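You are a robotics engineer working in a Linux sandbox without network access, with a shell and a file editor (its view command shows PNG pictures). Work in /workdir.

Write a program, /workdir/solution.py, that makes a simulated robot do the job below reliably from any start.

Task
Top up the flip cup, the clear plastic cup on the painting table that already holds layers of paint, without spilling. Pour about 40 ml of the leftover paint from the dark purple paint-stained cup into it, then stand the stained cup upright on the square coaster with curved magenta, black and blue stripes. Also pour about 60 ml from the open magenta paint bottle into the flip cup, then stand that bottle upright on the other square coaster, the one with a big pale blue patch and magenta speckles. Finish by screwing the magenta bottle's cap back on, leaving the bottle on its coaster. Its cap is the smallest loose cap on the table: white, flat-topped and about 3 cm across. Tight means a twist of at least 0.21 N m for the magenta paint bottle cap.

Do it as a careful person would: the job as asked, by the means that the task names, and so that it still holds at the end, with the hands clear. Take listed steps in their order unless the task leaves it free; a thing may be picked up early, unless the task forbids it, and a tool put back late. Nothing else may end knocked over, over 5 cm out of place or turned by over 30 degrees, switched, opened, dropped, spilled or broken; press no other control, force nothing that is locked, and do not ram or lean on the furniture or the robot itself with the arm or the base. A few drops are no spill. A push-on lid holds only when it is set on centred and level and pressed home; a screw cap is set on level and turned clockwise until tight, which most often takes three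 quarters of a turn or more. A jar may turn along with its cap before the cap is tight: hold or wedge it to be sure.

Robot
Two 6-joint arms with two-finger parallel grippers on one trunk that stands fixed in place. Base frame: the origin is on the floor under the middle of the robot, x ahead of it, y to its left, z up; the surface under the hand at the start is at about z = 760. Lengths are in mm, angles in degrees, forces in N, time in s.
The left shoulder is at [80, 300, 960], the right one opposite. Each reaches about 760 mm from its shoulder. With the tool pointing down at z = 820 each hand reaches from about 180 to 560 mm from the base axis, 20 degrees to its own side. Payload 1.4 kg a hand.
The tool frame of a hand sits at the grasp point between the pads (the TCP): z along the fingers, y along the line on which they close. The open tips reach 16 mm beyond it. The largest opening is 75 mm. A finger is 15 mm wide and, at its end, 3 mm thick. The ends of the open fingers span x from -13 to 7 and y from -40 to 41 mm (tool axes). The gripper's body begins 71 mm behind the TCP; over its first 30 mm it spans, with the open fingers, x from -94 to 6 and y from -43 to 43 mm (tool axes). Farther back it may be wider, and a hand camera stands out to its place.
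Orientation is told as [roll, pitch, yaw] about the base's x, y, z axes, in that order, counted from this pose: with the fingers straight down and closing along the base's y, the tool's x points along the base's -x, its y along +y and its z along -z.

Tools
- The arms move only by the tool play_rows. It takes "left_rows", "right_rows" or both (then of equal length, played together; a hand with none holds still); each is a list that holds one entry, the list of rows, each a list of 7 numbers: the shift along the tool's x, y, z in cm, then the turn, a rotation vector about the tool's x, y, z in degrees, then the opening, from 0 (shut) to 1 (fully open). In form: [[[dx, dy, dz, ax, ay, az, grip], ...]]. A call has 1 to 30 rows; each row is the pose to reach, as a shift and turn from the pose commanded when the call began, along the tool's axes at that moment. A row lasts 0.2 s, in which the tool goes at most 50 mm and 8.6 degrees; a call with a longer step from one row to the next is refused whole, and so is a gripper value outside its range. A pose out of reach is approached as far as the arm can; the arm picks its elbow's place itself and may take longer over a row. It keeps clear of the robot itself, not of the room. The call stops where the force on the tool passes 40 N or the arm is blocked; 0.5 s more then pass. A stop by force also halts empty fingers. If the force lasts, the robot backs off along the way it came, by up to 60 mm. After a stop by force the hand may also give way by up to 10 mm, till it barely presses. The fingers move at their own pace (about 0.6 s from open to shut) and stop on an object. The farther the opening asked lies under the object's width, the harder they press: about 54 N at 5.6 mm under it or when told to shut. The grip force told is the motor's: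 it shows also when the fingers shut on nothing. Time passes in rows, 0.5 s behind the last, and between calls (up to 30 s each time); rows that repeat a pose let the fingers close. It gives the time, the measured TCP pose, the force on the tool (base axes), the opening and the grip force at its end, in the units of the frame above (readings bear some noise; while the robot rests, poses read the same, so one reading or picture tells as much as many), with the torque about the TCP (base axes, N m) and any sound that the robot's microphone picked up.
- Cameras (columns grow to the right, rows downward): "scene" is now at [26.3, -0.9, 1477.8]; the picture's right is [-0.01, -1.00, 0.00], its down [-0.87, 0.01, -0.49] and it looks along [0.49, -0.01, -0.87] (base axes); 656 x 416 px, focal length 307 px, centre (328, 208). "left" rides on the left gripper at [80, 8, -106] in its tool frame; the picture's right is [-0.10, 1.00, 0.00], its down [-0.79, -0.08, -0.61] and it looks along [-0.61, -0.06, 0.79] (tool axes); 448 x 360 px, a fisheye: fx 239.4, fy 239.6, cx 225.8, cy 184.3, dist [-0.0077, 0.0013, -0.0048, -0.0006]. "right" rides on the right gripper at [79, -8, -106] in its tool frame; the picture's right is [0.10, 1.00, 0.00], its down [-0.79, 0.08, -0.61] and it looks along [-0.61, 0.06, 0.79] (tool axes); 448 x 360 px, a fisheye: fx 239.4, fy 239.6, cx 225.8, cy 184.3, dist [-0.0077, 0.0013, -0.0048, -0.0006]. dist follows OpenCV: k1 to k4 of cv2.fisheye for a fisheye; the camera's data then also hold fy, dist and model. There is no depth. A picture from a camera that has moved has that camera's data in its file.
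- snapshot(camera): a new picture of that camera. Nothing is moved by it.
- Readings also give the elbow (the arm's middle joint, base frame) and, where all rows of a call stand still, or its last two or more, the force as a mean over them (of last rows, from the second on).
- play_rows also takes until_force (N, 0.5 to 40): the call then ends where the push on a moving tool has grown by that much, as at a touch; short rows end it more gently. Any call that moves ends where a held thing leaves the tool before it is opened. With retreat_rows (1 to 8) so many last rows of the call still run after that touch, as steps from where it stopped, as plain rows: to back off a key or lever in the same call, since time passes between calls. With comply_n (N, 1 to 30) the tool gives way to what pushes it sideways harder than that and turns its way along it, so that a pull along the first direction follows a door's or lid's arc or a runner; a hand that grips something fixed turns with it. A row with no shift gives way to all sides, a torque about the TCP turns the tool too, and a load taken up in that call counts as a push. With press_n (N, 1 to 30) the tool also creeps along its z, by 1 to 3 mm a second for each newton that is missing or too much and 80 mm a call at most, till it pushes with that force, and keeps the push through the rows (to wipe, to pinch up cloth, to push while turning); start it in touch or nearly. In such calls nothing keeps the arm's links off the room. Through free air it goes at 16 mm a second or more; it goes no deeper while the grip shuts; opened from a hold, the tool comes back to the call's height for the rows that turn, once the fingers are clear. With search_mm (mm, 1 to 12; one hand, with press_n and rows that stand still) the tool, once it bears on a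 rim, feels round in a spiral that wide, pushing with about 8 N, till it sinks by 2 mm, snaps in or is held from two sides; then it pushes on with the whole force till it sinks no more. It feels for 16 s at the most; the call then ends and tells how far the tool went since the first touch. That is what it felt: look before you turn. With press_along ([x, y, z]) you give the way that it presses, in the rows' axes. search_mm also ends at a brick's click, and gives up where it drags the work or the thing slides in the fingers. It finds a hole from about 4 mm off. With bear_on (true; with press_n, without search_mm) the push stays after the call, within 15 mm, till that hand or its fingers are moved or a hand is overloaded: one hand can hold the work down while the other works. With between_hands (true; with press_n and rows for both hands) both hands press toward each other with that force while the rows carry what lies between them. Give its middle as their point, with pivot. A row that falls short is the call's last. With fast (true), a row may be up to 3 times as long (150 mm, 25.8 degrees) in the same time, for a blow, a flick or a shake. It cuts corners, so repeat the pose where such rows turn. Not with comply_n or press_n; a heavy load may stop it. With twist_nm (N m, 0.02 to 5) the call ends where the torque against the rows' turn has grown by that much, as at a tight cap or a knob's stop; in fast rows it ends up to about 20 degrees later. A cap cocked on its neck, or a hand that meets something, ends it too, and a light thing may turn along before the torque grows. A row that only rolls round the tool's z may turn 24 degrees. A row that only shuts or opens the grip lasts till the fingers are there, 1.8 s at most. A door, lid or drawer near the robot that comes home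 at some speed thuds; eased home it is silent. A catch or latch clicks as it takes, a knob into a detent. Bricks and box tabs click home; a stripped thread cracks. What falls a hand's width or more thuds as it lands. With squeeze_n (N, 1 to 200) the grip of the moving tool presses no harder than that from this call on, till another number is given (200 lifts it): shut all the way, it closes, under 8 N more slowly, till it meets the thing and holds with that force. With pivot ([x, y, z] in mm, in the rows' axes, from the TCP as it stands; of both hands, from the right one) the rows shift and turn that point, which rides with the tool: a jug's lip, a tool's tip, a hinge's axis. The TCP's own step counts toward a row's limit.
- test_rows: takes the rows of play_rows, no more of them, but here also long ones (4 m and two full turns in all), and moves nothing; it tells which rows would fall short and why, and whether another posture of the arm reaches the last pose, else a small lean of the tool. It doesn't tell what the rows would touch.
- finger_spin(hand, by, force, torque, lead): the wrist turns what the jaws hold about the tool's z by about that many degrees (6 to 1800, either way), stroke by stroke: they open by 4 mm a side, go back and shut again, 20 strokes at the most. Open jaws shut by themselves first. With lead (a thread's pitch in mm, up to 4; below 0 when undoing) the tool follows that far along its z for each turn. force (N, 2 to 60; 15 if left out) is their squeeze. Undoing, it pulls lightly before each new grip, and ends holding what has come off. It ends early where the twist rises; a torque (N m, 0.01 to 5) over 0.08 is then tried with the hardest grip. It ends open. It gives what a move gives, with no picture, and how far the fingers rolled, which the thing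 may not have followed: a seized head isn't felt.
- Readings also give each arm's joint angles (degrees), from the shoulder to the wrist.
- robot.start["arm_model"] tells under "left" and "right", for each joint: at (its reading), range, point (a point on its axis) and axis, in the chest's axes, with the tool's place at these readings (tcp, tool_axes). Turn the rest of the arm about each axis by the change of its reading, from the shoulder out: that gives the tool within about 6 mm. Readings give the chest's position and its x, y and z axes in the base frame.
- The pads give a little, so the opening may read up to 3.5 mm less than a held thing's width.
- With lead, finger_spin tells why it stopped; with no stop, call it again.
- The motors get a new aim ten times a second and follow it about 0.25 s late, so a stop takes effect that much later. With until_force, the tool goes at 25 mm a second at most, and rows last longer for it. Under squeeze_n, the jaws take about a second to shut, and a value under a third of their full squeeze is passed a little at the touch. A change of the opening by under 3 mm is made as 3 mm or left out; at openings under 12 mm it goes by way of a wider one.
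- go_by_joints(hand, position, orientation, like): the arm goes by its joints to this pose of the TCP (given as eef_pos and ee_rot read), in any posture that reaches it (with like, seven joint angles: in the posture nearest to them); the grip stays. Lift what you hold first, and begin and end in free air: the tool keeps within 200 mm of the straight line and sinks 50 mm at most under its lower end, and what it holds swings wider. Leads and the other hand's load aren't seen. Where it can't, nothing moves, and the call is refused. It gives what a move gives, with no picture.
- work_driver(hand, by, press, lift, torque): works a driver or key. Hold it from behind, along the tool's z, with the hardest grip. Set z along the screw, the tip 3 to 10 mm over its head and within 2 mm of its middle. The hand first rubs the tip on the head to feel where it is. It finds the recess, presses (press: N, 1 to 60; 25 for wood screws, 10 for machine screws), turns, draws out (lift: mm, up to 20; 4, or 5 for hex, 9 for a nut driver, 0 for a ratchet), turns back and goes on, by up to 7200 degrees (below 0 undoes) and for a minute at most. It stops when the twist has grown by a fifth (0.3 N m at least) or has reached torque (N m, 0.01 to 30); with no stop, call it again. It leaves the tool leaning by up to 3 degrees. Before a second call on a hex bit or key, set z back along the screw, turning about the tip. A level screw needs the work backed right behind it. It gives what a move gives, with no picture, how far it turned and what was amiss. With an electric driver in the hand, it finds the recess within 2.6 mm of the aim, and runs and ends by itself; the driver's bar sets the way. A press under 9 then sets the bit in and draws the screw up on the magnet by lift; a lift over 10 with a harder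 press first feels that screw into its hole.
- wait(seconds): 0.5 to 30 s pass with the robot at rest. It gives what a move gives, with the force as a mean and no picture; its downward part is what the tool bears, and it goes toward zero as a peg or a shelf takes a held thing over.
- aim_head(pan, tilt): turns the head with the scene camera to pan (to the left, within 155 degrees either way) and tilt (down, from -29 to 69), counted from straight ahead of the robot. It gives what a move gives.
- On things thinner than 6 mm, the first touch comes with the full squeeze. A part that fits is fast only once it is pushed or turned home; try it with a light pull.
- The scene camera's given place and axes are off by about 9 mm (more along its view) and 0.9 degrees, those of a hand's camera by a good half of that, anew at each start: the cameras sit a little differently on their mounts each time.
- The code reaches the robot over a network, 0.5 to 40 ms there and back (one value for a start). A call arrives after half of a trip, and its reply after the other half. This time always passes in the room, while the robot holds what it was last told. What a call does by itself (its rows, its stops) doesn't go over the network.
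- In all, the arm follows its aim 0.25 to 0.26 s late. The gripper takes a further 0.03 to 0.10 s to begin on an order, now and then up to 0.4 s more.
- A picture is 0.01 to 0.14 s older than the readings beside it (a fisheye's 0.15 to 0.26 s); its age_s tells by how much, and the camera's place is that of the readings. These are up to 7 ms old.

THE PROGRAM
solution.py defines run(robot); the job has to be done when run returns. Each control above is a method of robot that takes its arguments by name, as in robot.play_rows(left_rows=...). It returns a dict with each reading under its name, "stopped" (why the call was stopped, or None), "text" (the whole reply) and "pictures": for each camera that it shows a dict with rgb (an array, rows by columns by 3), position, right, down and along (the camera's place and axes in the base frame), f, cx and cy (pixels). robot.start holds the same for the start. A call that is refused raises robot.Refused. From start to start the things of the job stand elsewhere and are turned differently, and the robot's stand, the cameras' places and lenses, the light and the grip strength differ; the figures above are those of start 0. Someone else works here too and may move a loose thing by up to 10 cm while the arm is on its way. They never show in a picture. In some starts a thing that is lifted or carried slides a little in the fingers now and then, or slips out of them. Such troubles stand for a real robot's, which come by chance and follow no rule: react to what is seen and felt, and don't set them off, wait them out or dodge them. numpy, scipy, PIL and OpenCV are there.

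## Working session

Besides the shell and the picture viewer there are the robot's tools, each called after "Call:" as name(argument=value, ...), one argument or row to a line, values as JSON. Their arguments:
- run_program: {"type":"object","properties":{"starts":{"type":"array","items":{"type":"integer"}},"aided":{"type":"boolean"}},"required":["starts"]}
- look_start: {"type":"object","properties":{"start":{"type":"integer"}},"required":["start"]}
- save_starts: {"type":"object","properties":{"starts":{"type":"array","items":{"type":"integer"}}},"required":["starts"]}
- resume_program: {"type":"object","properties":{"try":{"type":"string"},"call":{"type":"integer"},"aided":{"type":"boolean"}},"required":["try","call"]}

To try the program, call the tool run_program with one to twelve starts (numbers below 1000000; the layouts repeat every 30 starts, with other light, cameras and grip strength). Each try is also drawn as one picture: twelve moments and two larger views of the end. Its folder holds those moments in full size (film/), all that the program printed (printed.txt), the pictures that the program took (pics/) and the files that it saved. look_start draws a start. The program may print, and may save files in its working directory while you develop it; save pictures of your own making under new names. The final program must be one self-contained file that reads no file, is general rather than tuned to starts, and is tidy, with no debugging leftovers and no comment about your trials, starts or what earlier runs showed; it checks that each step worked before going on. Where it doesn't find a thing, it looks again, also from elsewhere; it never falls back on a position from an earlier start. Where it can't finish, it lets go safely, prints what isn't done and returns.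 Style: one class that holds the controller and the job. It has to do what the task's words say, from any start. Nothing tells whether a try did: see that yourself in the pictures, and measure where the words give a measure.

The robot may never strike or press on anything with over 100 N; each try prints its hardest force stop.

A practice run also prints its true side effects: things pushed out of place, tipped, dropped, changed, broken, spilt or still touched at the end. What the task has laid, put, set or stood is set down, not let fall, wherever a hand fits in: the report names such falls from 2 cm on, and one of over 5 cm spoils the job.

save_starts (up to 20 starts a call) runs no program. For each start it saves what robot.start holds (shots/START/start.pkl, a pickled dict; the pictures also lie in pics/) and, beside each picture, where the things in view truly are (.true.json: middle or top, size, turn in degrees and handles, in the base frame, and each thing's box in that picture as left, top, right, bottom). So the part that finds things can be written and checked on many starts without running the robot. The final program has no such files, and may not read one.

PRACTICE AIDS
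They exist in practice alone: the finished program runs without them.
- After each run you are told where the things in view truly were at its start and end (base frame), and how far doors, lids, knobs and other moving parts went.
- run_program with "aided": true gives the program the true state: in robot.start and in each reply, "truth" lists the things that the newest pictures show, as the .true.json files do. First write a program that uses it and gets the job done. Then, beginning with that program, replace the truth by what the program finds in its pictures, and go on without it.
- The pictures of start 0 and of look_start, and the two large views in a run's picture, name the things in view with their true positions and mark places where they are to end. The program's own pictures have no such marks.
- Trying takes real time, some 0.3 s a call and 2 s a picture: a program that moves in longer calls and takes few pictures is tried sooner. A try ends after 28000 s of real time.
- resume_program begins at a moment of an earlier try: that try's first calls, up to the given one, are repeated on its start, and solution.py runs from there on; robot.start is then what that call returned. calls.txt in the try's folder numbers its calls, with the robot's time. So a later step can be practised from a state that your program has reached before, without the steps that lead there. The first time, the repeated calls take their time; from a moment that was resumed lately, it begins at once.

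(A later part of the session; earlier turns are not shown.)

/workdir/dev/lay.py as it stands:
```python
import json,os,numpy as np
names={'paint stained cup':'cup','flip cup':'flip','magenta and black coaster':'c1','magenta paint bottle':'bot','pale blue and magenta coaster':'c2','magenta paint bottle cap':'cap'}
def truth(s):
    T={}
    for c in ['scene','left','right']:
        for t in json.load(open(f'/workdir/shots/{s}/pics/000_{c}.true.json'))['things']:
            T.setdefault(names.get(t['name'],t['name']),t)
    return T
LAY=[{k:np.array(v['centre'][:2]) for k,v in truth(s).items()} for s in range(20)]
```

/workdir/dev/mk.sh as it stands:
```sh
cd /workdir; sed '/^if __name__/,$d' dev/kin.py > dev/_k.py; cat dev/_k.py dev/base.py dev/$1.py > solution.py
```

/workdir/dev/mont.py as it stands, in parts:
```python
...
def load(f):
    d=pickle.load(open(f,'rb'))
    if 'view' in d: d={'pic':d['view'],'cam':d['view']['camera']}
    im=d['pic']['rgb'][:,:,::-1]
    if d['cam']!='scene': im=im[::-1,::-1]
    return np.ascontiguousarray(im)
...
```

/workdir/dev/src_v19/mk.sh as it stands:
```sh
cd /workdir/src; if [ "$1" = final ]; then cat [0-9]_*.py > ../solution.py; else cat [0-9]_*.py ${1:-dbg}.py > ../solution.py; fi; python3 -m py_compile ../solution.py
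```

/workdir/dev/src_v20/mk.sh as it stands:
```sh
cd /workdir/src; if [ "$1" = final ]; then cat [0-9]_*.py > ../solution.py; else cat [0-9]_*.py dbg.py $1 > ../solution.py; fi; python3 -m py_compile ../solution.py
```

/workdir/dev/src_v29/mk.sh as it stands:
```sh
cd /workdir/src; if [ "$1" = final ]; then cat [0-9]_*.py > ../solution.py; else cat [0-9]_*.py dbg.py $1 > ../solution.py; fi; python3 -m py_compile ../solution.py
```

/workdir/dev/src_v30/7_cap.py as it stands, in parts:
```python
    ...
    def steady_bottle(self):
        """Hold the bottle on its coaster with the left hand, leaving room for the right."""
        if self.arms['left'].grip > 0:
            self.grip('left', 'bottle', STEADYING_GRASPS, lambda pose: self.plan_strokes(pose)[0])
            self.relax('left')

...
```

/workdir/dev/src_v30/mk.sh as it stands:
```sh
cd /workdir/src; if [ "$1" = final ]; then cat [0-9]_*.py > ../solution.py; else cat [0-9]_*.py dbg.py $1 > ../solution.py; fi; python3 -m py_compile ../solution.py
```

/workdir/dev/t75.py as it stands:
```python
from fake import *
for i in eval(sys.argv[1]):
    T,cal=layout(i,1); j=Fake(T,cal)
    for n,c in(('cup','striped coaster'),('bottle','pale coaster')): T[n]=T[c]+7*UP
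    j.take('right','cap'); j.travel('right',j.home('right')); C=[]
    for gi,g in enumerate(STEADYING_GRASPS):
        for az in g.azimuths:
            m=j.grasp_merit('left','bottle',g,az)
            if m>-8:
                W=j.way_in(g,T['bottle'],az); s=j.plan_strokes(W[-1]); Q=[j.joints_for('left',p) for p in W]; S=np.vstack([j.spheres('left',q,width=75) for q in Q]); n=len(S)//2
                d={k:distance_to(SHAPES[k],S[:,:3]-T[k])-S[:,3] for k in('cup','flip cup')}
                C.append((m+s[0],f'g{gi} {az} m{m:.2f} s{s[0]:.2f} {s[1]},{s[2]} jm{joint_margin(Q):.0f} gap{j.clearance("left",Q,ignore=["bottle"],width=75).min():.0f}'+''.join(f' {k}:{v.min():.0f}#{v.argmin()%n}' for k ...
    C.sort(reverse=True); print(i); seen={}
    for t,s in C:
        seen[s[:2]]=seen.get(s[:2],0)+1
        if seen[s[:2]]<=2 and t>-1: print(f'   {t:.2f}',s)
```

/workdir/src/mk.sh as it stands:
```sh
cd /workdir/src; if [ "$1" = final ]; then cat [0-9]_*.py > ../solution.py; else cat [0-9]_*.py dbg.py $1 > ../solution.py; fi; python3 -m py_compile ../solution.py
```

```bash
cd /workdir; sed -i 's|lambda pose: self.plan_strokes(pose)\[0\])|lambda pose: self.plan_strokes(pose)[0] / 2)|' src/7_cap.py; grep -n "plan_strokes" src/7_cap.py; sh src/mk.sh; cd dev; sed -i 's|C.append((m+s\[0\],|C.append((m+s[0]/2,|' t75.py; export OMP_NUM_THREADS=1; nproc; time python3 t75.py '(2,14,16,19,18,4,6)'; cat fake.py
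```

```text
10:    def plan_strokes(self, holding):
25:            self.grip('left', 'bottle', STEADYING_GRASPS, lambda pose: self.plan_strokes(pose)[0] / 2)
137:        _, start, end = self.plan_strokes(self.pose('left'))
1
2
   0.82 g3 -117 m0.33 s0.99 96,16 jm10 gap8 cup:8#7 flip cup:49#16
   0.77 g2 -21 m0.40 s0.75 112,32 jm25 gap6 cup:10#15 flip cup:107#9
   0.77 g0 -117 m0.02 s1.50 96,16 jm2 gap5 cup:5#15 flip cup:49#6
   0.73 g2 -15 m0.36 s0.74 104,24 jm29 gap6 cup:23#15 flip cup:111#9
   0.52 g3 -27 m0.05 s0.95 104,24 jm24 gap0 cup:3#15 flip cup:107#9
14
   0.91 g2 -15 m0.55 s0.72 104,24 jm37 gap12 cup:14#15 flip cup:77#9
   0.83 g2 -9 m0.49 s0.69 104,32 jm30 gap10 cup:21#15 flip cup:80#9
   0.76 g3 -15 m0.31 s0.90 104,32 jm41 gap4 cup:12#16 flip cup:81#9
   0.70 g3 -21 m0.22 s0.95 104,24 jm44 gap2 cup:2#16 flip cup:79#9
   -0.32 g1 -21 m-0.88 s1.13 96,16 jm20 gap-1 cup:4#15 flip cup:74#9
16
   1.08 g3 -105 m0.59 s0.99 96,16 jm14 gap14 cup:14#24 flip cup:46#34
   0.94 g0 -105 m0.19 s1.50 88,8 jm10 gap3 cup:3#49 flip cup:25#35
   0.91 g0 -111 m0.16 s1.50 88,8 jm3 gap15 cup:20#26 flip cup:15#35
   0.80 g3 -57 m0.33 s0.95 104,24 jm7 gap9 cup:9#27 flip cup:114#13
   0.64 g2 -99 m0.18 s0.92 104,48 jm10 gap3 cup:3#24 flip cup:67#15
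   0.53 g2 -57 m0.16 s0.75 112,32 jm4 gap6 cup:6#26 flip cup:117#10
   -0.64 g1 -99 m-1.22 s1.16 104,40 jm5 gap-1 cup:-1#24 flip cup:67#15
19
   0.89 g3 -39 m0.42 s0.95 96,16 jm19 gap7 cup:7#15 flip cup:102#9
   0.89 g2 -33 m0.52 s0.75 112,32 jm17 gap10 cup:12#15 flip cup:101#9
   0.78 g2 -27 m0.41 s0.76 104,24 jm21 gap7 cup:25#15 flip cup:104#9
   0.68 g3 -33 m0.20 s0.95 96,16 jm21 gap2 cup:16#16 flip cup:105#9
18
   1.27 g2 -69 m0.87 s0.80 112,80 jm24 gap28 cup:28#50 flip cup:60#15
   1.22 g2 -87 m0.76 s0.93 112,64 jm36 gap22 cup:22#50 flip cup:25#15
   1.22 g3 -63 m0.74 s0.95 112,32 jm28 gap20 cup:29#50 flip cup:69#16
   1.17 g3 -69 m0.69 s0.96 112,32 jm30 gap17 cup:17#50 flip cup:59#16
   1.11 g1 -93 m0.52 s1.19 112,56 jm28 gap11 cup:11#50 flip cup:16#15
   1.11 g1 -69 m0.55 s1.13 112,32 jm12 gap13 cup:14#50 flip cup:60#15
4
   1.18 g2 -3 m0.88 s0.60 88,32 jm32 gap31 cup:49#15 flip cup:142#9
   1.17 g2 -9 m0.85 s0.65 88,24 jm26 gap28 cup:42#15 flip cup:138#9
   1.14 g3 -21 m0.75 s0.79 88,16 jm26 gap21 cup:28#16 flip cup:135#9
   1.12 g3 -27 m0.68 s0.87 88,8 jm22 gap18 cup:18#16 flip cup:131#9
   1.06 g1 9 m0.65 s0.81 80,48 jm17 gap18 cup:63#12 flip cup:150#0
   1.00 g1 15 m0.62 s0.77 80,48 jm11 gap22 cup:69#10 flip cup:145#0
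   0.82 g0 27 m0.55 s0.55 96,64 jm11 gap19 cup:73#0 flip cup:139#9
6
   1.26 g2 -9 m0.94 s0.65 88,24 jm32 gap34 cup:59#15 flip cup:93#0
   1.25 g2 -3 m0.95 s0.61 88,56 jm33 gap37 cup:65#15 flip cup:89#0
   1.23 g3 -33 m0.75 s0.95 80,0 jm26 gap21 cup:21#15 flip cup:91#9
   1.21 g1 9 m0.78 s0.87 88,48 jm17 gap25 cup:80#15 flip cup:81#0
   1.21 g3 -27 m0.75 s0.92 88,8 jm28 gap21 cup:30#15 flip cup:95#9
   1.12 g1 15 m0.73 s0.78 88,48 jm11 gap29 cup:86#12 flip cup:77#0
   0.94 g0 27 m0.73 s0.44 96,64 jm12 gap27 cup:96#0 flip cup:72#9
   0.87 g0 -111 m0.13 s1.47 72,-8 jm3 gap11 cup:11#15 flip cup:49#6
from sv import *
from lay import LAY
import traceback
KEY={'cup':'cup','flip cup':'flip','striped coaster':'c1','bottle':'bot','pale coaster':'c2','cap':'cap'}
class Fake(PaintJob):
    def __init__(s,things,cal):
        s.reading={'time_s':0,'left_gripper_width':75,'right_gripper_width':75}; s.calibration=cal; s.things=things; s.level=58; s.poured={'cup':0,'bottle':0}; s.notes=[]; s.gap=(99,''); s.nrows=0; s.failures=0
        s.arms={k:SimpleNamespace(aim=s.home(k),lag=np.zeros(6),grip=1.,held=None,mount=(np.array([80,8*SIGN[k],-106.]),None)) for k in SIGN}
        s.q={k:s.joints_for(k,s.home(k)) for k in SIGN}; s.stage=''
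    def mount(s,side,c): return s.arms[side].mount
    def joints(s,k): return s.q[k]
    def read_pose(s,k): return forward(k,s.q[k])
    def call(s,*a,**k): return {}
    def send(s,side,poses,**o):
        if 'search_mm' in o: p,a=s.pose(side); s.q[side]=s.joints_for(side,(p-14*UP,a))
    def follow(s,side,path,pace=1,**o):
        m=joint_margin(path)
        if m<0.3: s.notes.append(f'{s.stage}:limit{m:.0f}')
        s.q[side]=np.array(path[-1]); s.nrows+=len(path)
        if s.arms[side].grip>0: s.reading[side+'_gripper_width']=75*s.arms[side].grip
    def relax(s,side): pass
    def set_grip(s,side,o,**k):
        s.arms[side].grip=o; p=s.pose(side)[0]
        if o: s.reading[side+'_gripper_width']=75*o
        else:
            n=s.arms[side].held.name if s.arms[side].held else min(('cup','bottle','cap'),key=lambda n:np.linalg.norm((s.things.get(n,p+999)-p)[:2])); s.reading[side+'_gripper_width']={'cup':64,'bottle':56,'cap':31}[n]
    def look(s,c): return SimpleNamespace(place=np.array([0,0,999.]))
    def find(s,n,v): sys._getframe(1).f_code.co_name=='approach' and s.notes.append('w'); return True
    def glance(s): pass
    def allowed(s,side,path): return True
    def check_hold(s,*a): pass
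    def has_slid(s,side): return False
    def mark_hold(s,side): pass
    def find_mouth(s,m): return m
    def search(s,n,*a): a[-1] in(12,120) or s.notes.append(f'{s.stage}:noview {n}'); return s.things[n],1
    def route(s,side,goal):
        p=super().route(side,goal)
        if p is not None:
            g=s.clearance(side,p).min()
            if g<s.gap[0]: s.gap=(round(g),s.stage+' '+side)
        return p
    def set_down(s,side,foot,az):
        s.glide(side,s.tool_pose(side,foot,turn([0,0,az]))); n=s.arms[side].held.name; s.notes.append(f'down {az}'); s.things[n]=foot; s.arms[side].held=None; s.release(side)
    def reach_for(s,side,n,g,az): s.notes.append(f'{n} p{g.pitch} {az}/{s.grasp_merit(side,n,g,az):.1f}'); return super().reach_for(side,n,g,az)
    def pour(s,side,name):
        s.take(side,name); way,_=s.approach_flip_cup(side); P=s.pour_poses(side,way); w=OTHER[side]; p,a=s.pose(w); c=p+a@s.arms[w].mount[0]-s.things['flip cup']-70*UP
        s.notes.append(f'way{way}/{s.merit(side,P,ignore=["flip cup"]):.1f} cam{np.linalg.norm(c):.0f},{np.degrees(np.arctan2(c[1],c[0])):.0f}')
        s.go_home()
    def screw(s,foot,a,b):
        s.notes.append(f'stroke {a},{b}/{s.plan_strokes(s.pose("left"))[0]:.1f}'); s.swivel(foot,b); s.swivel(foot,a-8); return 270
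def layout(i,seed=0,move=0):
    r=np.random.default_rng(seed*100+i); T={k:np.r_[LAY[i][v],760.] for k,v in KEY.items()}
    cal=np.zeros(48)
    if seed:
        for k in SIGN: cal[PART[k]][:15]=r.normal(size=15)*ARM_SPREAD[:15]*np.r_[[.8]*12,.5,.5,.5]
    if move:
        rad={'cup':47,'flip cup':47,'striped coaster':65,'pale coaster':65,'bottle':30,'cap':16}
        for _ in range(999):
            n=r.choice(list(T)); f=T[n]+heading(r.uniform(0,360))*r.uniform(50,100)
            if 290<f[0]<max(T[n][0],610) and all(np.linalg.norm(f-T[k])>rad[n]+rad[k]+15 for k in T if k!=n): T[n]=f; break
    return T,cal
def trial(a):
    j=Fake(*layout(*a)); t=time.process_time()
    try:
        for j.stage,f in (('p1',lambda:j.pour('left','cup')),('s1',lambda:j.stand_on('left','cup','striped coaster')),('p2',lambda:j.pour('right','bottle')),('s2',lambda:j.stand_on('right','bottle','pale coaster')),('cap',j.close_bottle),('end',j.inspect)): f()
    except RuntimeError as e: j.notes.append(f'FAIL {j.stage} {e} L{[f.name+str(f.lineno) for f in traceback.extract_tb(e.__traceback__)][2:-1]}')
    return f'{a} gap{j.gap} '+' | '.join(j.notes)+f' {time.process_time()-t:.0f}s'
if __name__=='__main__':
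    import multiprocessing as mp
    for r in mp.Pool(2).imap(trial,eval(sys.argv[1])): print(r,flush=True)
real	0m6.878s
user	0m6.780s
sys	0m0.072s
```

```bash
cd /workdir/dev; export OMP_NUM_THREADS=1; time python3 fake.py '[(i,1) for i in range(20)]' 2>&1 | cut -c1-330
```

```text
(0, 1) gap(24, 'p1 left') w | cup p42 -79/0.7 | way(-70, -145)/0.9 cam360,-135 | down -79 | w | bottle p12 35/1.0 | way(10, 85)/1.0 cam360,105 | down 19 | cap p65 2/0.8 | w | bottle p12 -105/0.9 | stroke 72,0/1.3 8s
(1, 1) gap(24, 'p1 left') w | cup p42 -79/0.7 | way(-65, -140)/0.9 cam310,-135 | down -79 | w | bottle p12 27/1.0 | w | way(10, 85)/1.0 cam360,105 | down 19 | cap p65 18/0.8 | w | bottle p12 -105/0.7 | stroke 88,8/1.5 8s
(2, 1) gap(5, 'cap left') w | cup p42 -79/0.7 | w | way(-80, -125)/1.0 cam360,-105 | down -87 | w | bottle p12 43/0.9 | w | way(15, 90)/1.0 cam270,90 | down 67 | cap p65 18/0.8 | w | bottle p20 -117/0.3 | stroke 96,16/1.0 7s
(3, 1) gap(4, 'end right') w | cup p42 -79/0.7 | w | way(-80, -155)/0.9 cam360,-135 | down -79 | w | bottle p12 51/1.0 | way(15, 90)/1.0 cam310,90 | down 67 | cap p65 18/0.8 | w | bottle p12 -99/1.0 | stroke 112,48/1.0 9s
(4, 1) gap(2, 'end right') w | cup p42 -79/0.7 | w | way(-65, -140)/0.9 cam360,-135 | down -79 | w | bottle p12 19/1.0 | w | way(15, 90)/1.0 cam310,105 | down 19 | cap p65 18/0.8 | w | bottle p12 -3/0.9 | stroke 88,32/0.6 7s
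(5, 1) gap(24, 'p1 left') w | cup p42 -87/0.7 | w | way(-80, -125)/1.0 cam360,-105 | down -87 | w | bottle p12 51/1.0 | way(15, 90)/1.0 cam270,90 | down 83 | cap p65 18/0.8 | w | bottle p12 -117/0.7 | stroke 96,16/1.5 6s
(6, 1) gap(-2, 'p2 right') w | cup p42 -87/0.7 | w | way(-80, -155)/0.9 cam310,-135 | down -87 | w | bottle p12 19/0.6 | way(10, 85)/1.0 cam310,90 | down 19 | cap p65 18/0.8 | w | bottle p12 -9/0.9 | stroke 88,24/0.6 7s
(7, 1) gap(21, 'end right') w | cup p42 -79/0.7 | w | way(-75, -150)/0.8 cam360,-135 | down -103 | w | bottle p12 35/1.0 | way(10, 85)/1.0 cam360,135 | down 11 | cap p65 18/0.8 | w | bottle p7 -93/0.9 | stroke 88,8/1.1 7s
(8, 1) gap(-2, 'p2 right') w | cup p42 -79/0.7 | w | way(-70, -145)/0.9 cam310,-135 | down -87 | w | bottle p12 19/0.6 | w | way(15, 90)/1.0 cam310,90 | down -5 | cap p65 82/0.7 | w | bottle p7 -51/0.9 | stroke 88,8/1.1 8s
(9, 1) gap(-2, 'p2 right') w | cup p42 -79/0.7 | w | way(-70, -145)/0.9 cam310,-135 | down -79 | w | bottle p12 19/0.6 | way(10, 85)/1.0 cam360,105 | down 19 | cap p65 90/0.7 | w | bottle p7 -45/0.9 | stroke 72,-8/1.1 7s
(10, 1) gap(24, 'p1 left') w | cup p42 -79/0.7 | w | way(-80, -125)/1.0 cam360,-105 | down -87 | w | bottle p12 43/1.0 | way(15, 90)/1.0 cam270,90 | down 75 | cap p65 18/0.8 | w | bottle p12 -111/0.9 | stroke 104,24/1.5 5s
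(11, 1) gap(10, 'end right') w | cup p42 -79/0.7 | w | way(-60, -135)/0.9 cam360,-105 | down -87 | w | bottle p12 3/0.8 | w | way(15, 90)/1.0 cam360,105 | down -5 | cap p65 82/0.7 | w | bottle p7 -45/0.9 | stroke 72,-8/1.1 9s
(12, 1) gap(-2, 'p2 right') w | cup p42 -71/0.7 | w | way(-60, -135)/0.9 cam360,-105 | down -79 | w | bottle p12 19/0.6 | way(10, 85)/1.0 cam310,105 | down 19 | cap p65 18/0.8 | w | bottle p12 -45/1.0 | stroke 72,-8/0.7 9s
(13, 1) gap(24, 'p1 left') w | cup p42 -79/0.7 | w | way(-75, -150)/1.0 cam270,-105 | down -87 | w | bottle p12 11/1.0 | way(15, 90)/1.0 cam310,90 | down 67 | cap p65 18/0.8 | w | bottle p12 -111/0.6 | stroke 96,16/1.5 6s
(14, 1) gap(12, 'end right') w | cup p42 -87/0.7 | way(-80, -125)/1.0 cam360,-105 | down -103 | w | bottle p12 27/1.0 | w | way(15, 90)/1.0 cam270,90 | down 67 | cap p65 106/0.7 | bottle p12 -15/0.5 | stroke 104,24/0.7 7s
(15, 1) gap(15, 'end right') w | cup p42 -71/0.7 | w | way(-70, -145)/1.0 cam310,-120 | down -79 | w | bottle p12 51/1.0 | w | way(15, 90)/1.0 cam270,90 | down 67 | cap p65 18/0.8 | w | bottle p12 -75/0.9 | stroke 112,72/0.8 11s
(16, 1) gap(12, 'end left') w | cup p42 -79/0.7 | way(-60, -105)/1.0 cam360,-150 | down -79 | w | bottle p12 35/1.0 | w | way(20, 95)/1.0 cam270,105 | down 67 | cap p65 26/0.8 | w | bottle p20 -105/0.6 | stroke 96,16/1.0 8s
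(17, 1) gap(11, 'p2 right') w | cup p42 -79/0.4 | way(-75, -150)/0.9 cam310,-135 | down -79 | w | bottle p12 3/0.8 | way(10, 85)/1.0 cam360,105 | down 19 | cap p65 18/0.8 | w | bottle p12 -111/0.8 | stroke 72,-8/1.5 6s
(18, 1) gap(12, 'end right') w | cup p42 -87/0.7 | way(-70, -145)/1.0 cam310,-120 | down -87 | w | bottle p12 35/1.0 | w | way(15, 90)/1.0 cam270,90 | down 75 | cap p65 18/0.8 | w | bottle p12 -69/0.9 | stroke 112,80/0.8 13s
(19, 1) gap(2, 'end left') w | cup p42 -79/0.7 | w | way(-70, -145)/0.9 cam310,-135 | down -87 | w | bottle p12 19/1.0 | way(15, 90)/1.0 cam270,90 | down 75 | cap p65 26/0.8 | w | bottle p20 -39/0.4 | stroke 96,16/1.0 13s
real	1m24.109s
user	2m41.600s
sys	0m1.964s
```

```bash
cd /workdir; sh src/mk.sh; tail -5 solution.py
```

```text
        j=Dbg(robot); j.T={}; j.fresh={}; j.off=np.zeros(3)
    j.f=open('log.txt','w')
    import builtins; globals()['print']=lambda *a,**k:(builtins.print(*a,**k),k or j.log('PRINT',*a))
    try: experiment(j)
    except Exception: j.log(traceback.format_exc()); print(traceback.format_exc()[-400:])
```

Call:
run_program(
  starts=[49,32,46,44],
  aided=true,
)

```text
start 49: the program ran to its end; ended at 514 s after 493 calls; force stops 0; side effects: none; picture: runs/036_start49/film.png
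truly, at the start (base frame, mm): paint stained cup middle [457.0, 268.0, 822.0], turned 2.0 degrees; flip cup middle [538.0, -13.0, 822.0], turned -161.0 degrees; magenta and black coaster middle [334.0, 128.0, 763.0], turned -74.0 degrees; magenta paint bottle middle [543.0, -177.0, 845.0], turned -173.0 degrees; pale blue and magenta coaster middle [361.0, -36.0, 763.0], turned 149.0 degrees; magenta paint bottle cap middle [370.0, -160.0, 768.0], turned -90.0 degrees; purple coated stir stick middle [650.0, -400.0, 761.0], turned -4.0 degrees; clean stir stick middle [646.0, -430.0, 761.0], turned -1.0 degrees; clean stir stick middle [642.0, -460.0, 761.0], turned 2.0 degrees; plastic riser middle [668.0, 426.0, 791.0], turned -90.0 degrees; orange stained stir stick middle [618.0, 6.0, 761.0], turned -85.0 degrees; plastic riser middle [689.0, -6.0, 791.0], turned -90.0 degrees
truly, at the end (base frame, mm): paint stained cup middle [336.0, 127.0, 829.0], turned -9.0 degrees; flip cup middle [538.0, -13.0, 822.0], turned -161.0 degrees; magenta and black coaster middle [334.0, 128.0, 763.0], turned -74.0 degrees; magenta paint bottle middle [353.0, -39.0, 852.0], turned -127.0 degrees; pale blue and magenta coaster middle [361.0, -36.0, 763.0], turned 149.0 degrees; magenta paint bottle cap middle [353.0, -39.0, 932.0], turned 100.0 degrees; plastic riser middle [668.0, 426.0, 791.0], turned -90.0 degrees; purple coated stir stick middle [650.0, -400.0, 761.0], turned -4.0 degrees; clean stir stick middle [646.0, -430.0, 761.0], turned -1.0 degrees; clean stir stick middle [642.0, -460.0, 761.0], turned 2.0 degrees
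Poured about 41 ml from the cup.
Poured about 57 ml from the bottle.
The cap is tight after 264 degrees, at about 0.32 N m.
The job is done.

start 32: the program ran to its end; ended at 499 s after 477 calls; force stops 0; side effects: none; picture: runs/036_start32/film.png
truly, at the start (base frame, mm): paint stained cup middle [469.0, 148.0, 822.0], turned 106.0 degrees; flip cup middle [529.0, -70.0, 822.0], turned 17.0 degrees; magenta and black coaster middle [315.0, 115.0, 763.0], turned 86.0 degrees; magenta paint bottle middle [440.0, -270.0, 845.0], turned 177.0 degrees; pale blue and magenta coaster middle [369.0, -34.0, 763.0], turned -51.0 degrees; magenta paint bottle cap middle [370.0, -210.0, 768.0], turned -90.0 degrees; plastic riser middle [668.0, 376.0, 791.0], turned -90.0 degrees; purple coated stir stick middle [650.0, -450.0, 761.0], turned -4.0 degrees; clean stir stick middle [646.0, -480.0, 761.0], turned -1.0 degrees; clean stir stick middle [642.0, -510.0, 761.0], turned 2.0 degrees; orange stained stir stick middle [618.0, -44.0, 761.0], turned -85.0 degrees
truly, at the end (base frame, mm): paint stained cup middle [313.0, 114.0, 829.0], turned 106.0 degrees; flip cup middle [529.0, -70.0, 822.0], turned 17.0 degrees; magenta and black coaster middle [315.0, 115.0, 763.0], turned 86.0 degrees; magenta paint bottle middle [371.0, -30.0, 852.0], turned -160.0 degrees; pale blue and magenta coaster middle [369.0, -34.0, 763.0], turned -51.0 degrees; magenta paint bottle cap middle [371.0, -30.0, 932.0], turned 100.0 degrees; plastic riser middle [668.0, 376.0, 791.0], turned -90.0 degrees; purple coated stir stick middle [650.0, -450.0, 761.0], turned -4.0 degrees; clean stir stick middle [646.0, -480.0, 761.0], turned -1.0 degrees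; clean stir stick middle [642.0, -510.0, 761.0], turned 2.0 degrees
Poured about 41 ml from the cup.
Poured about 56 ml from the bottle.
The cap is tight after 259 degrees, at about 0.33 N m.
The job is done.

start 46: the program ran to its end; ended at 526 s after 505 calls; force stops 1, the hardest at 42 N; side effects: none; picture: runs/036_start46/film.png
truly, at the start (base frame, mm): paint stained cup middle [459.0, 246.0, 822.0], turned 150.0 degrees; flip cup middle [546.0, 118.0, 822.0], turned 84.0 degrees; magenta and black coaster middle [315.0, 233.0, 763.0], turned 115.0 degrees; magenta paint bottle middle [525.0, -139.0, 845.0], turned -63.0 degrees; pale blue and magenta coaster middle [352.0, 37.0, 763.0], turned -144.0 degrees; magenta paint bottle cap middle [370.0, -110.0, 768.0], turned -90.0 degrees; purple coated stir stick middle [650.0, -350.0, 761.0], turned -4.0 degrees; clean stir stick middle [646.0, -380.0, 761.0], turned -1.0 degrees; clean stir stick middle [642.0, -410.0, 761.0], turned 2.0 degrees; plastic riser middle [668.0, 476.0, 791.0], turned -90.0 degrees; orange stained stir stick middle [618.0, 56.0, 761.0], turned -85.0 degrees; plastic riser middle [689.0, 44.0, 791.0], turned -90.0 degrees
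truly, at the end (base frame, mm): paint stained cup middle [312.0, 226.0, 829.0], turned 166.0 degrees; flip cup middle [546.0, 118.0, 822.0], turned 84.0 degrees; magenta and black coaster middle [315.0, 233.0, 763.0], turned 115.0 degrees; magenta paint bottle middle [346.0, 30.0, 852.0], turned -34.0 degrees; pale blue and magenta coaster middle [352.0, 36.0, 763.0], turned -144.0 degrees; magenta paint bottle cap middle [346.0, 30.0, 932.0], turned 77.0 degrees; clean stir stick middle [646.0, -380.0, 761.0], turned -1.0 degrees; clean stir stick middle [642.0, -410.0, 761.0], turned 2.0 degrees; purple coated stir stick middle [650.0, -350.0, 761.0], turned -4.0 degrees; plastic riser middle [668.0, 476.0, 791.0], turned -90.0 degrees
Poured about 42 ml from the cup.
Poured about 58 ml from the bottle.
The cap is tight after 263 degrees, at about 0.32 N m.
The job is done.

start 44: the program ran to its end; ended at 549 s after 502 calls; force stops 0; side effects: none; picture: runs/036_start44/film.png
truly, at the start (base frame, mm): paint stained cup middle [492.0, 154.0, 822.0], turned -105.0 degrees; flip cup middle [522.0, -23.0, 822.0], turned 110.0 degrees; magenta and black coaster middle [338.0, 24.0, 763.0], turned 5.0 degrees; magenta paint bottle middle [568.0, -212.0, 845.0], turned -37.0 degrees; pale blue and magenta coaster middle [392.0, -115.0, 763.0], turned 86.0 degrees; magenta paint bottle cap middle [420.0, -210.0, 768.0], turned -90.0 degrees; plastic riser middle [718.0, 376.0, 791.0], turned -90.0 degrees; purple coated stir stick middle [700.0, -450.0, 761.0], turned -4.0 degrees; clean stir stick middle [696.0, -480.0, 761.0], turned -1.0 degrees; clean stir stick middle [692.0, -510.0, 761.0], turned 2.0 degrees; orange stained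 stir stick middle [668.0, -44.0, 761.0], turned -85.0 degrees; plastic riser middle [739.0, -56.0, 791.0], turned -90.0 degrees
truly, at the end (base frame, mm): paint stained cup middle [341.0, 25.0, 829.0], turned -130.0 degrees; flip cup middle [522.0, -23.0, 822.0], turned 110.0 degrees; magenta and black coaster middle [338.0, 24.0, 763.0], turned 5.0 degrees; magenta paint bottle middle [393.0, -116.0, 852.0], turned -2.0 degrees; pale blue and magenta coaster middle [392.0, -115.0, 763.0], turned 86.0 degrees; magenta paint bottle cap middle [393.0, -116.0, 932.0], turned 101.0 degrees; plastic riser middle [718.0, 376.0, 791.0], turned -90.0 degrees
Poured about 43 ml from the cup.
Poured about 59 ml from the bottle.
The cap is tight after 264 degrees, at about 0.32 N m.
The job is done.
```

```bash
cd /workdir; for s in 49 32 46 44; do echo "== $s"; grep -v test_rows runs/036_start$s/log.txt | grep -E "pour|PRINT|dose|>>|unreg|Trace" | cut -c1-170 | awk '/  pour/{n++; if(n%2==0) print; next}{print}' | head -80; done
```

```text
== 49
[41 46] == pour left cup
[75 106] == plan_pour left
[75 106]   -> plan_pour (-70, -145) 0s
[89 125] == dose left 9.056410256410258
[94 126]   pour 24 [58.3  6.4  0.   0. ] 61.9 61
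[100 128]   pour 28 [58.3  6.4  0.   0. ] 65.9 65
[106 130]   pour 32 [58.3  6.5  0.   0. ] 70.3 70
[112 132]   pour 36 [58.3  6.3  0.   0. ] 73.9 73
[118 134]   pour 40 [58.3  6.4  0.   0. ] 78.2 78
[124 136]   pour 44 [59.8  7.1  0.   0. ] 82.1 82
[130 138]   pour 48 [62.4  6.8  0.   0. ] 82.7 82
[136 140]   pour 52 [64.2  6.8  0.   0. ] 82.7 82
[142 141]   pour 56 [65.3  6.5  0.   0. ] 85.3 85
[148 143]   pour 60 [66.7  7.8  0.   0. ] 87.1 87
[148 143]   -> dose 87.0 1s
[152 150] PRINT Poured about 41 ml from the cup.
[186 193] == pour right bottle
[211 219] == plan_pour right
[211 219]   -> plan_pour (15, 90) 0s
[224 238] == dose right 15.384615384615385
[226 238]   pour 83 [67.9  2.4  0.   0.2] 55.1 56
[232 240]   pour 87 [68.   2.3  0.   0.2] 58.9 59
[238 243]   pour 91 [68.   2.4  0.   0.2] 62.9 63
[244 245]   pour 95 [67.9  2.4  0.   0.2] 67.0 67
[250 247]   pour 99 [67.9  2.3  0.   0.2] 70.9 71
[256 249]   pour 103 [67.9  2.4  0.   0.2] 74.8 75
[262 251]   pour 107 [68.   2.3  0.   0.2] 78.6 79
[268 253]   pour 111 [68.1  2.3  0.   0.2] 83.4 84
[274 255]   pour 115 [69.   2.   0.   1.6] 87.2 88
[280 257]   pour 119 [72.2  2.6  0.   5.4] 87.7 88
[286 259]   pour 123 [75.3  2.2  0.   8.4] 87.7 88
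[292 261]   pour 127 [77.   2.5  0.   9.6] 87.9 88
[298 263]   pour 131 [76.9  4.1  0.  11. ] 89.7 90
[304 265]   pour 135 [80.1  2.1  0.  10.4] 89.7 90
[310 267]   pour 139 [82.1  2.7  0.  14. ] 91.1 92
[310 267]   -> dose 91.19999999999996 4s
[314 275] PRINT Poured about 57 ml from the bottle.
[470 483] >> play_rows ['stopped in row 8 (right hand): the torque grew by the amount asked; the commanded pose is now the measured one']
[479 492] PRINT The cap is tight after 264 degrees, at about 0.32 N m.
[493 514] PRINT The job is done.
== 32
[41 46] == pour left cup
[66 102] == plan_pour left
[66 102]   -> plan_pour (-80, -155) 0s
[80 120] == dose left 9.056410256410258
[85 121]   pour 24 [58.1  5.9  0.   0. ] 61.9 62
[91 123]   pour 28 [58.2  5.8  0.   0. ] 65.9 66
[97 125]   pour 32 [58.3  5.8  0.   0. ] 69.9 70
[103 127]   pour 36 [58.3  5.8  0.   0. ] 73.8 74
[109 129]   pour 40 [58.3  5.9  0.   0. ] 78.0 78
[115 131]   pour 44 [58.9  6.5  0.   0. ] 82.2 82
[121 133]   pour 48 [62.6  6.7  0.   0. ] 84.2 84
[127 135]   pour 52 [64.4  6.5  0.   0. ] 84.2 84
[133 137]   pour 56 [65.2  7.1  0.   0. ] 85.9 86
[136 137]   -> dose 87.0 1s
[139 143]   pour 59 [67.3  7.1  0.   0. ] 60.5 61
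[140 145] PRINT Poured about 41 ml from the cup.
[173 188] == pour right bottle
[204 218] == plan_pour right
[204 218]   -> plan_pour (15, 90) 0s
[226 245] == dose right 15.384615384615385
[231 246]   pour 87 [70.2  3.3  0.   0. ] 57.2 57
[237 248]   pour 91 [70.1  3.3  0.   0. ] 60.8 61
[243 250]   pour 95 [70.2  3.3  0.   0. ] 64.9 65
[249 252]   pour 99 [70.1  3.3  0.   0. ] 68.9 69
[255 254]   pour 103 [70.2  3.3  0.   0. ] 73.2 73
[261 256]   pour 107 [70.2  3.4  0.   0. ] 77.2 77
[267 258]   pour 111 [70.2  3.5  0.   0.2] 81.3 82
[273 260]   pour 115 [70.3  3.2  0.   0.2] 84.7 85
[279 262]   pour 119 [70.2  3.3  0.   0.2] 89.0 89
[285 264]   pour 123 [70.3  3.3  0.   2.6] 91.7 92
[291 266]   pour 127 [70.5  2.9  0.   6.8] 91.7 92
[297 269]   pour 131 [79.4  3.8  0.   9.6] 91.7 92
[303 271]   pour 135 [80.3  4.5  0.  10.8] 92.0 92
[309 273]   pour 139 [79.4  5.8  0.  11.4] 93.5 94
[315 274]   pour 143 [83.3  4.1  0.  13.8] 94.4 95
[315 274]   -> dose 94.59999999999997 4s
[319 282] PRINT Poured about 56 ml from the bottle.
[399 376] unregistered 161 left
[444 459] >> play_rows ['stopped in row 6 (right hand): the torque grew by the amount asked; the commanded pose is now the measured one']
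[463 477] PRINT The cap is tight after 259 degrees, at about 0.33 N m.
[477 499] PRINT The job is done.
== 46
[41 46] == pour left cup
[78 110] == plan_pour left
[78 110]   -> plan_pour (-65, -110) 0s
[88 127] == dose left 9.056410256410258
[93 128]   pour 23 [57.2  5.   0.   0. ] 61.4 62
[99 130]   pour 27 [57.2  5.1  0.   0. ] 65.7 66
[105 132]   pour 31 [57.2  5.   0.   0. ] 69.9 70
[111 134]   pour 35 [57.2  5.   0.   0. ] 74.1 74
[117 136]   pour 39 [57.1  5.1  0.   0. ] 77.9 78
[123 138]   pour 43 [60.3  2.1  0.   0. ] 80.9 81
[129 140]   pour 47 [61.5  2.3  0.   0. ] 81.1 81
[135 142]   pour 51 [63.1  3.3  0.   0. ] 83.3 84
[141 144]   pour 55 [64.4  2.7  0.   0. ] 83.9 84
[147 146]   pour 59 [65.9  3.2  0.   0. ] 86.0 86
[147 146]   -> dose 86.0 1s
[151 154] PRINT Poured about 42 ml from the cup.
[176 184] >> play_rows ['stopped in row 2 (left hand): the force on the tool passed its limit at 42 N (the readings are from after the stop); the commanded pose is now th
[194 210] == pour right bottle
[221 237] == plan_pour right
[221 237]   -> plan_pour (20, 95) 0s
[234 258] == dose right 15.384615384615385
[236 258]   pour 82 [65.9  4.3  0.   0. ] 55.1 56
[242 260]   pour 86 [65.9  4.5  0.   0. ] 59.0 60
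[248 262]   pour 90 [65.8  4.5  0.   0. ] 63.1 64
[254 264]   pour 94 [65.7  4.5  0.   0. ] 66.8 68
[260 266]   pour 98 [65.8  4.4  0.   0. ] 71.0 72
[266 268]   pour 102 [65.8  4.7  0.   0. ] 74.3 75
[272 270]   pour 106 [65.7  4.7  0.   0. ] 78.8 80
[278 272]   pour 110 [65.8  4.6  0.   0. ] 82.8 84
[284 275]   pour 114 [65.7  4.6  0.   0. ] 87.5 88
[290 277]   pour 118 [66.1  5.1  0.   2. ] 90.9 92
[296 279]   pour 122 [70.   4.   0.   5.2] 91.0 92
[302 282]   pour 126 [71.2  5.2  0.   7.2] 91.0 92
[308 284]   pour 130 [73.1  4.1  0.   7.4] 92.1 93
[314 286]   pour 134 [74.   4.9  0.   9.8] 92.8 94
[320 288]   pour 138 [75.1  5.1  0.  10.6] 93.5 94
[326 290]   pour 142 [77.4  4.2  0.  12.4] 94.1 95
[332 292]   pour 146 [78.5  5.   0.  14. ] 95.6 97
[332 292]   -> dose 95.19999999999996 4s
[336 300] PRINT Poured about 58 ml from the bottle.
[480 493] >> play_rows ['stopped in row 13 (right hand): the torque grew by the amount asked; the commanded pose is now the measured one']
[490 503] PRINT The cap is tight after 263 degrees, at about 0.32 N m.
[505 526] PRINT The job is done.
== 44
[41 46] == pour left cup
[66 102] == plan_pour left
[66 102]   -> plan_pour (-80, -125) 0s
[78 122] == dose left 9.056410256410258
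[83 124]   pour 23 [58.3  4.8  0.   0. ] 62.0 61
[89 126]   pour 27 [58.2  4.7  0.   0. ] 66.0 65
[95 128]   pour 31 [58.3  4.8  0.   0. ] 70.1 69
[101 130]   pour 35 [58.2  4.8  0.   0. ] 74.1 73
[107 132]   pour 39 [58.3  4.9  0.   0. ] 78.3 77
[113 134]   pour 43 [59.8  4.5  0.   0. ] 81.7 81
[119 136]   pour 47 [62.8  4.6  0.   0. ] 82.8 82
[125 138]   pour 51 [64.2  4.8  0.   0. ] 82.8 82
[131 140]   pour 55 [65.4  5.   0.   0. ] 84.9 84
[137 142]   pour 59 [66.5  5.6  0.   0. ] 87.2 87
[137 142]   -> dose 87.0 1s
[141 149] PRINT Poured about 43 ml from the cup.
[180 206] == pour right bottle
[204 232] == plan_pour right
[204 232]   -> plan_pour (15, 90) 0s
[216 250] == dose right 15.384615384615385
[218 250]   pour 84 [68.4  3.8  0.  -0.6] 54.7 55
[224 253]   pour 88 [68.5  3.8  0.  -0.6] 59.1 59
[230 255]   pour 92 [68.4  4.   0.  -0.6] 63.4 64
[236 257]   pour 96 [68.4  4.   0.  -0.6] 66.9 67
[242 259]   pour 100 [68.2  4.1  0.  -0.6] 71.0 71
[248 261]   pour 104 [68.2  4.   0.  -0.6] 75.0 75
[254 264]   pour 108 [68.2  4.1  0.  -0.6] 79.2 79
[260 265]   pour 112 [68.2  4.2  0.  -0.6] 82.8 83
[266 267]   pour 116 [68.1  4.4  0.  -0.6] 86.9 87
[272 270]   pour 120 [68.2  4.3  0.  -0.6] 91.4 92
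[278 272]   pour 124 [68.3  3.8  0.   2.4] 95.0 95
[284 274]   pour 128 [68.3  4.1  0.   7.6] 95.0 95
[290 276]   pour 132 [68.2  4.3  0.   9.8] 95.0 95
[296 278]   pour 136 [68.3  4.1  0.  10.6] 95.6 96
[302 280]   pour 140 [68.4  4.4  0.  12.6] 96.9 97
[308 282]   pour 144 [68.4  4.3  0.  13.2] 97.3 98
[311 283]   -> dose 97.99999999999997 4s
[314 290]   pour 147 [68.2  4.   0.  15.2] 55.1 55
[315 292] PRINT Poured about 59 ml from the bottle.
[387 384] unregistered 165 left
[451 486] >> play_rows ['stopped in row 7 (right hand): the torque grew by the amount asked; the commanded pose is now the measured one']
[479 517] >> play_rows ['stopped in row 3 (right hand): the torque grew by the amount asked; the commanded pose is now the measured one']
[488 526] PRINT The cap is tight after 264 degrees, at about 0.32 N m.
[502 549] PRINT The job is done.
```

View /workdir/runs/036_start46/film.png

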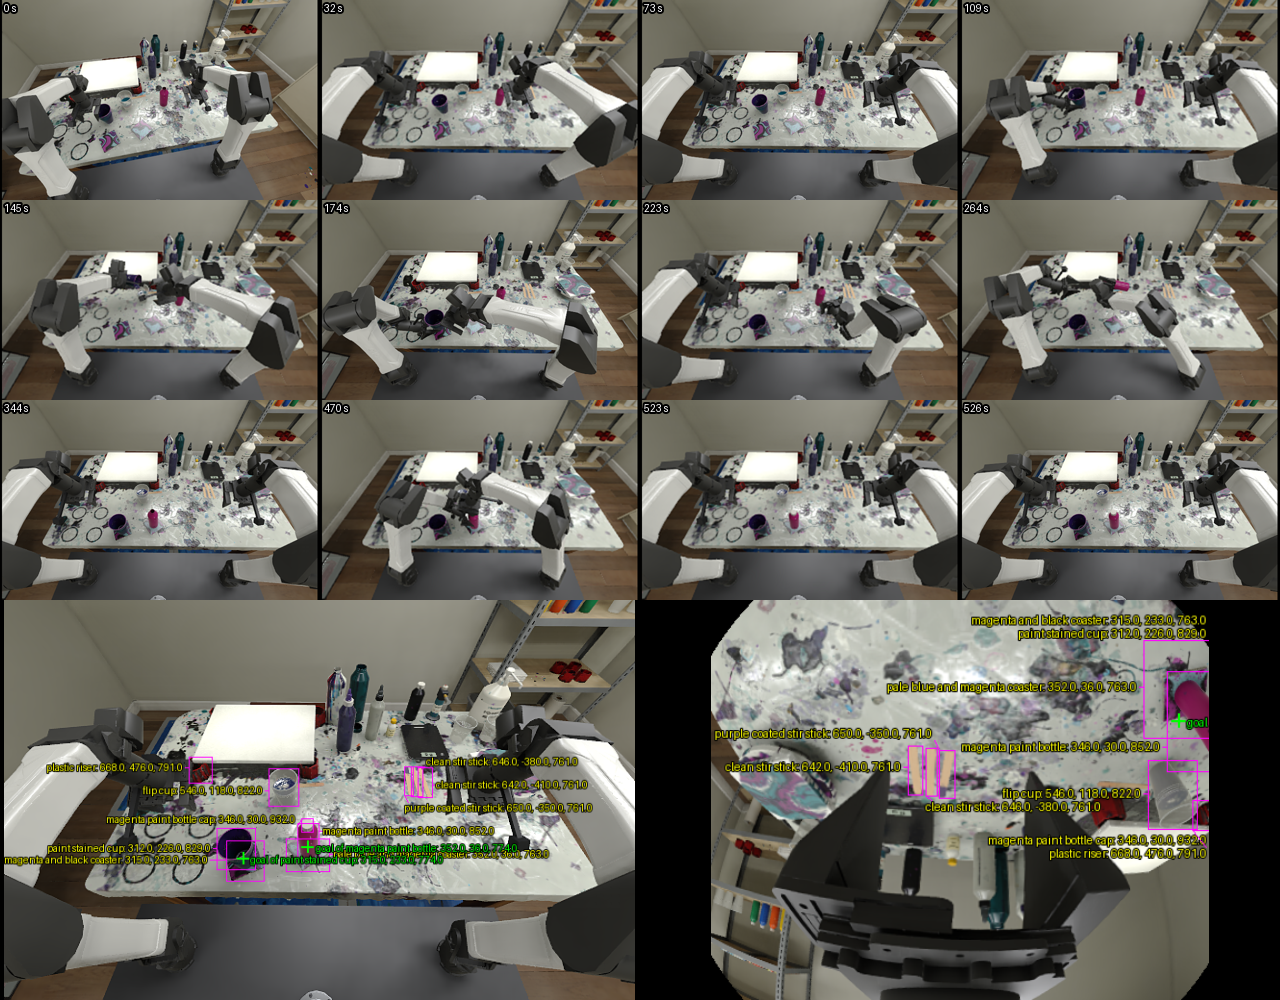

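```bash
cd /workdir; grep -v test_rows runs/036_start46/log.txt | awk -F'[][ ]' '$2>=150 && $2<=195' | cut -c1-220; python3 - <<'E'
import pickle,numpy as np
np.set_printoptions(precision=1,suppress=True,linewidth=200)
f=open('runs/036_start46/record.pkl','rb')
while True:
    try: n,tool,a,r=pickle.load(f)
    except EOFError: break
    if 165<=n<=184: print(n,tool,len(a.get('left_rows',[[]])[0]),r.get('left_eef_pos'),r.get('left_wrist_force'),r.get('left_gripper_width'),r.get('stopped'))
E
```

```text
[150 151]   pour 60 [66.7  3.   0.   0. ] 61.7 62
[151 154] PRINT Poured about 42 ml from the cup.
[152 154] pursue right [ 340. -340. 1015.] [-9.  1. 95. 72. 87. -9.] 40
[153 158] == stand_on left cup striped coaster
[153 158] == take left cup
[156 159]   own 62 [-1.  1.] [1.9 1.1 6.6] err [ 0.2  3.2 -3.1] tilt 60.9 63 w 60.2
[157 159] pursue right [274.1  97.4 956.5] [ 56.  19.  94.  38.  78. -16.] 24
[160 165] search striped coaster [63] 15 [-1.8  1.5] 0.95
[161 165] pursue left [318.  237.6 835.4] [-24.  26. 139.  30.  37.  71.] 25
[163 172]   own 64 [-1.  1.] [1.8 0.6 6.6] err [-3.9 -0.3 -6.7] tilt 0.9 4 w 60.2
[167 174]   hold cup [65, 66] [6.4 5.3] err [-4.1  0.4 -7.2] tilt 0.8 4 w 60.2 => err [-3.6 -2.6  1.2] tilt 3.5 d [ 6.7  0.1 -5.2] -2.8
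[167 174] search striped coaster [65] 15 [-1.8 -1.5] 0.92
[167 174] == set_down left -79
[173 180]   own 67 [-0.8  1. ] [1.9 0.7 6.6] err [-4.7 -4.3 -4.4] tilt 1.3 1 w 60.0
[176 184] >> play_rows ['stopped in row 2 (left hand): the force on the tool passed its limit at 42 N (the readings are from after the stop); the commanded pose is now the measured one']
[184 194] == release left
[190 200] == stands_on cup striped coaster
[190 200] search cup [68, 69] 15 [-0.6 -0.1] 0.7
[190 200] search striped coaster [68, 69] 120 [-118.8  118.5] 0.58
[190 200]   -> stands_on True 0s
[191 200] pursue right [ 340. -340. 1015.] [-8.  1. 95. 72. 87. -9.] 24
[193 204] pursue left [ 340.  340. 1015.] [-10.  -6. 100.  66.  85.  -7.] 21
[194 210] == pour right bottle
[194 210] == take right bottle
165 snapshot 0 None None None None
166 wait 0 [312.8, 244.0, 842.2] [1.1, 0.6, 1.2] 60.2 None
167 snapshot 0 None None None None
168 play_rows 6 [319.5, 244.2, 811.4] [-4.8, -0.5, 10.4] 60.0 None
169 play_rows 1 [319.7, 245.8, 812.8] [-5.4, 1.3, 17.8] 60.0 None
170 play_rows 2 [319.2, 245.5, 811.8] [-2.4, 9.9, 23.0] 60.0 None
171 play_rows 2 [319.2, 245.5, 810.9] [-4.3, 7.7, 28.7] 60.0 None
172 play_rows 1 [318.5, 245.0, 808.2] [-5.6, 6.1, 32.8] 60.0 None
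173 snapshot 0 None None None None
174 play_rows 4 [317.4, 244.0, 808.1] [-4.4, 9.0, 33.8] 60.2 None
175 play_rows 3 [317.8, 243.9, 807.1] [-5.5, 7.8, 34.4] 60.2 None
176 play_rows 2 [317.6, 242.0, 817.2] [-0.8, -0.1, 5.5] 60.2 stopped in row 2 (left hand): the force on the tool passed its limit at 42 N (the readings are from after the stop); the commanded pose is now the measured one
177 wait 0 [317.7, 242.1, 817.0] [-1.2, 0.8, 6.2] 60.0 None
178 play_rows 7 [314.1, 241.2, 811.4] [0.5, 0.3, 2.1] 60.2 None
179 play_rows 2 [315.8, 242.9, 812.1] [-3.9, -5.2, 10.4] 60.0 None
180 play_rows 2 [315.6, 242.5, 811.5] [-4.6, -0.7, 16.1] 60.0 None
181 play_rows 2 [315.5, 243.0, 811.1] [-5.9, -1.7, 18.4] 60.0 None
182 play_rows 2 [315.6, 243.4, 811.3] [-8.2, -4.1, 21.4] 59.8 None
183 play_rows 2 [315.3, 242.2, 811.0] [-7.1, 1.0, 25.3] 59.8 None
184 play_rows 4 [315.0, 241.6, 813.5] [-1.5, 2.0, 8.2] 60.0 None
```

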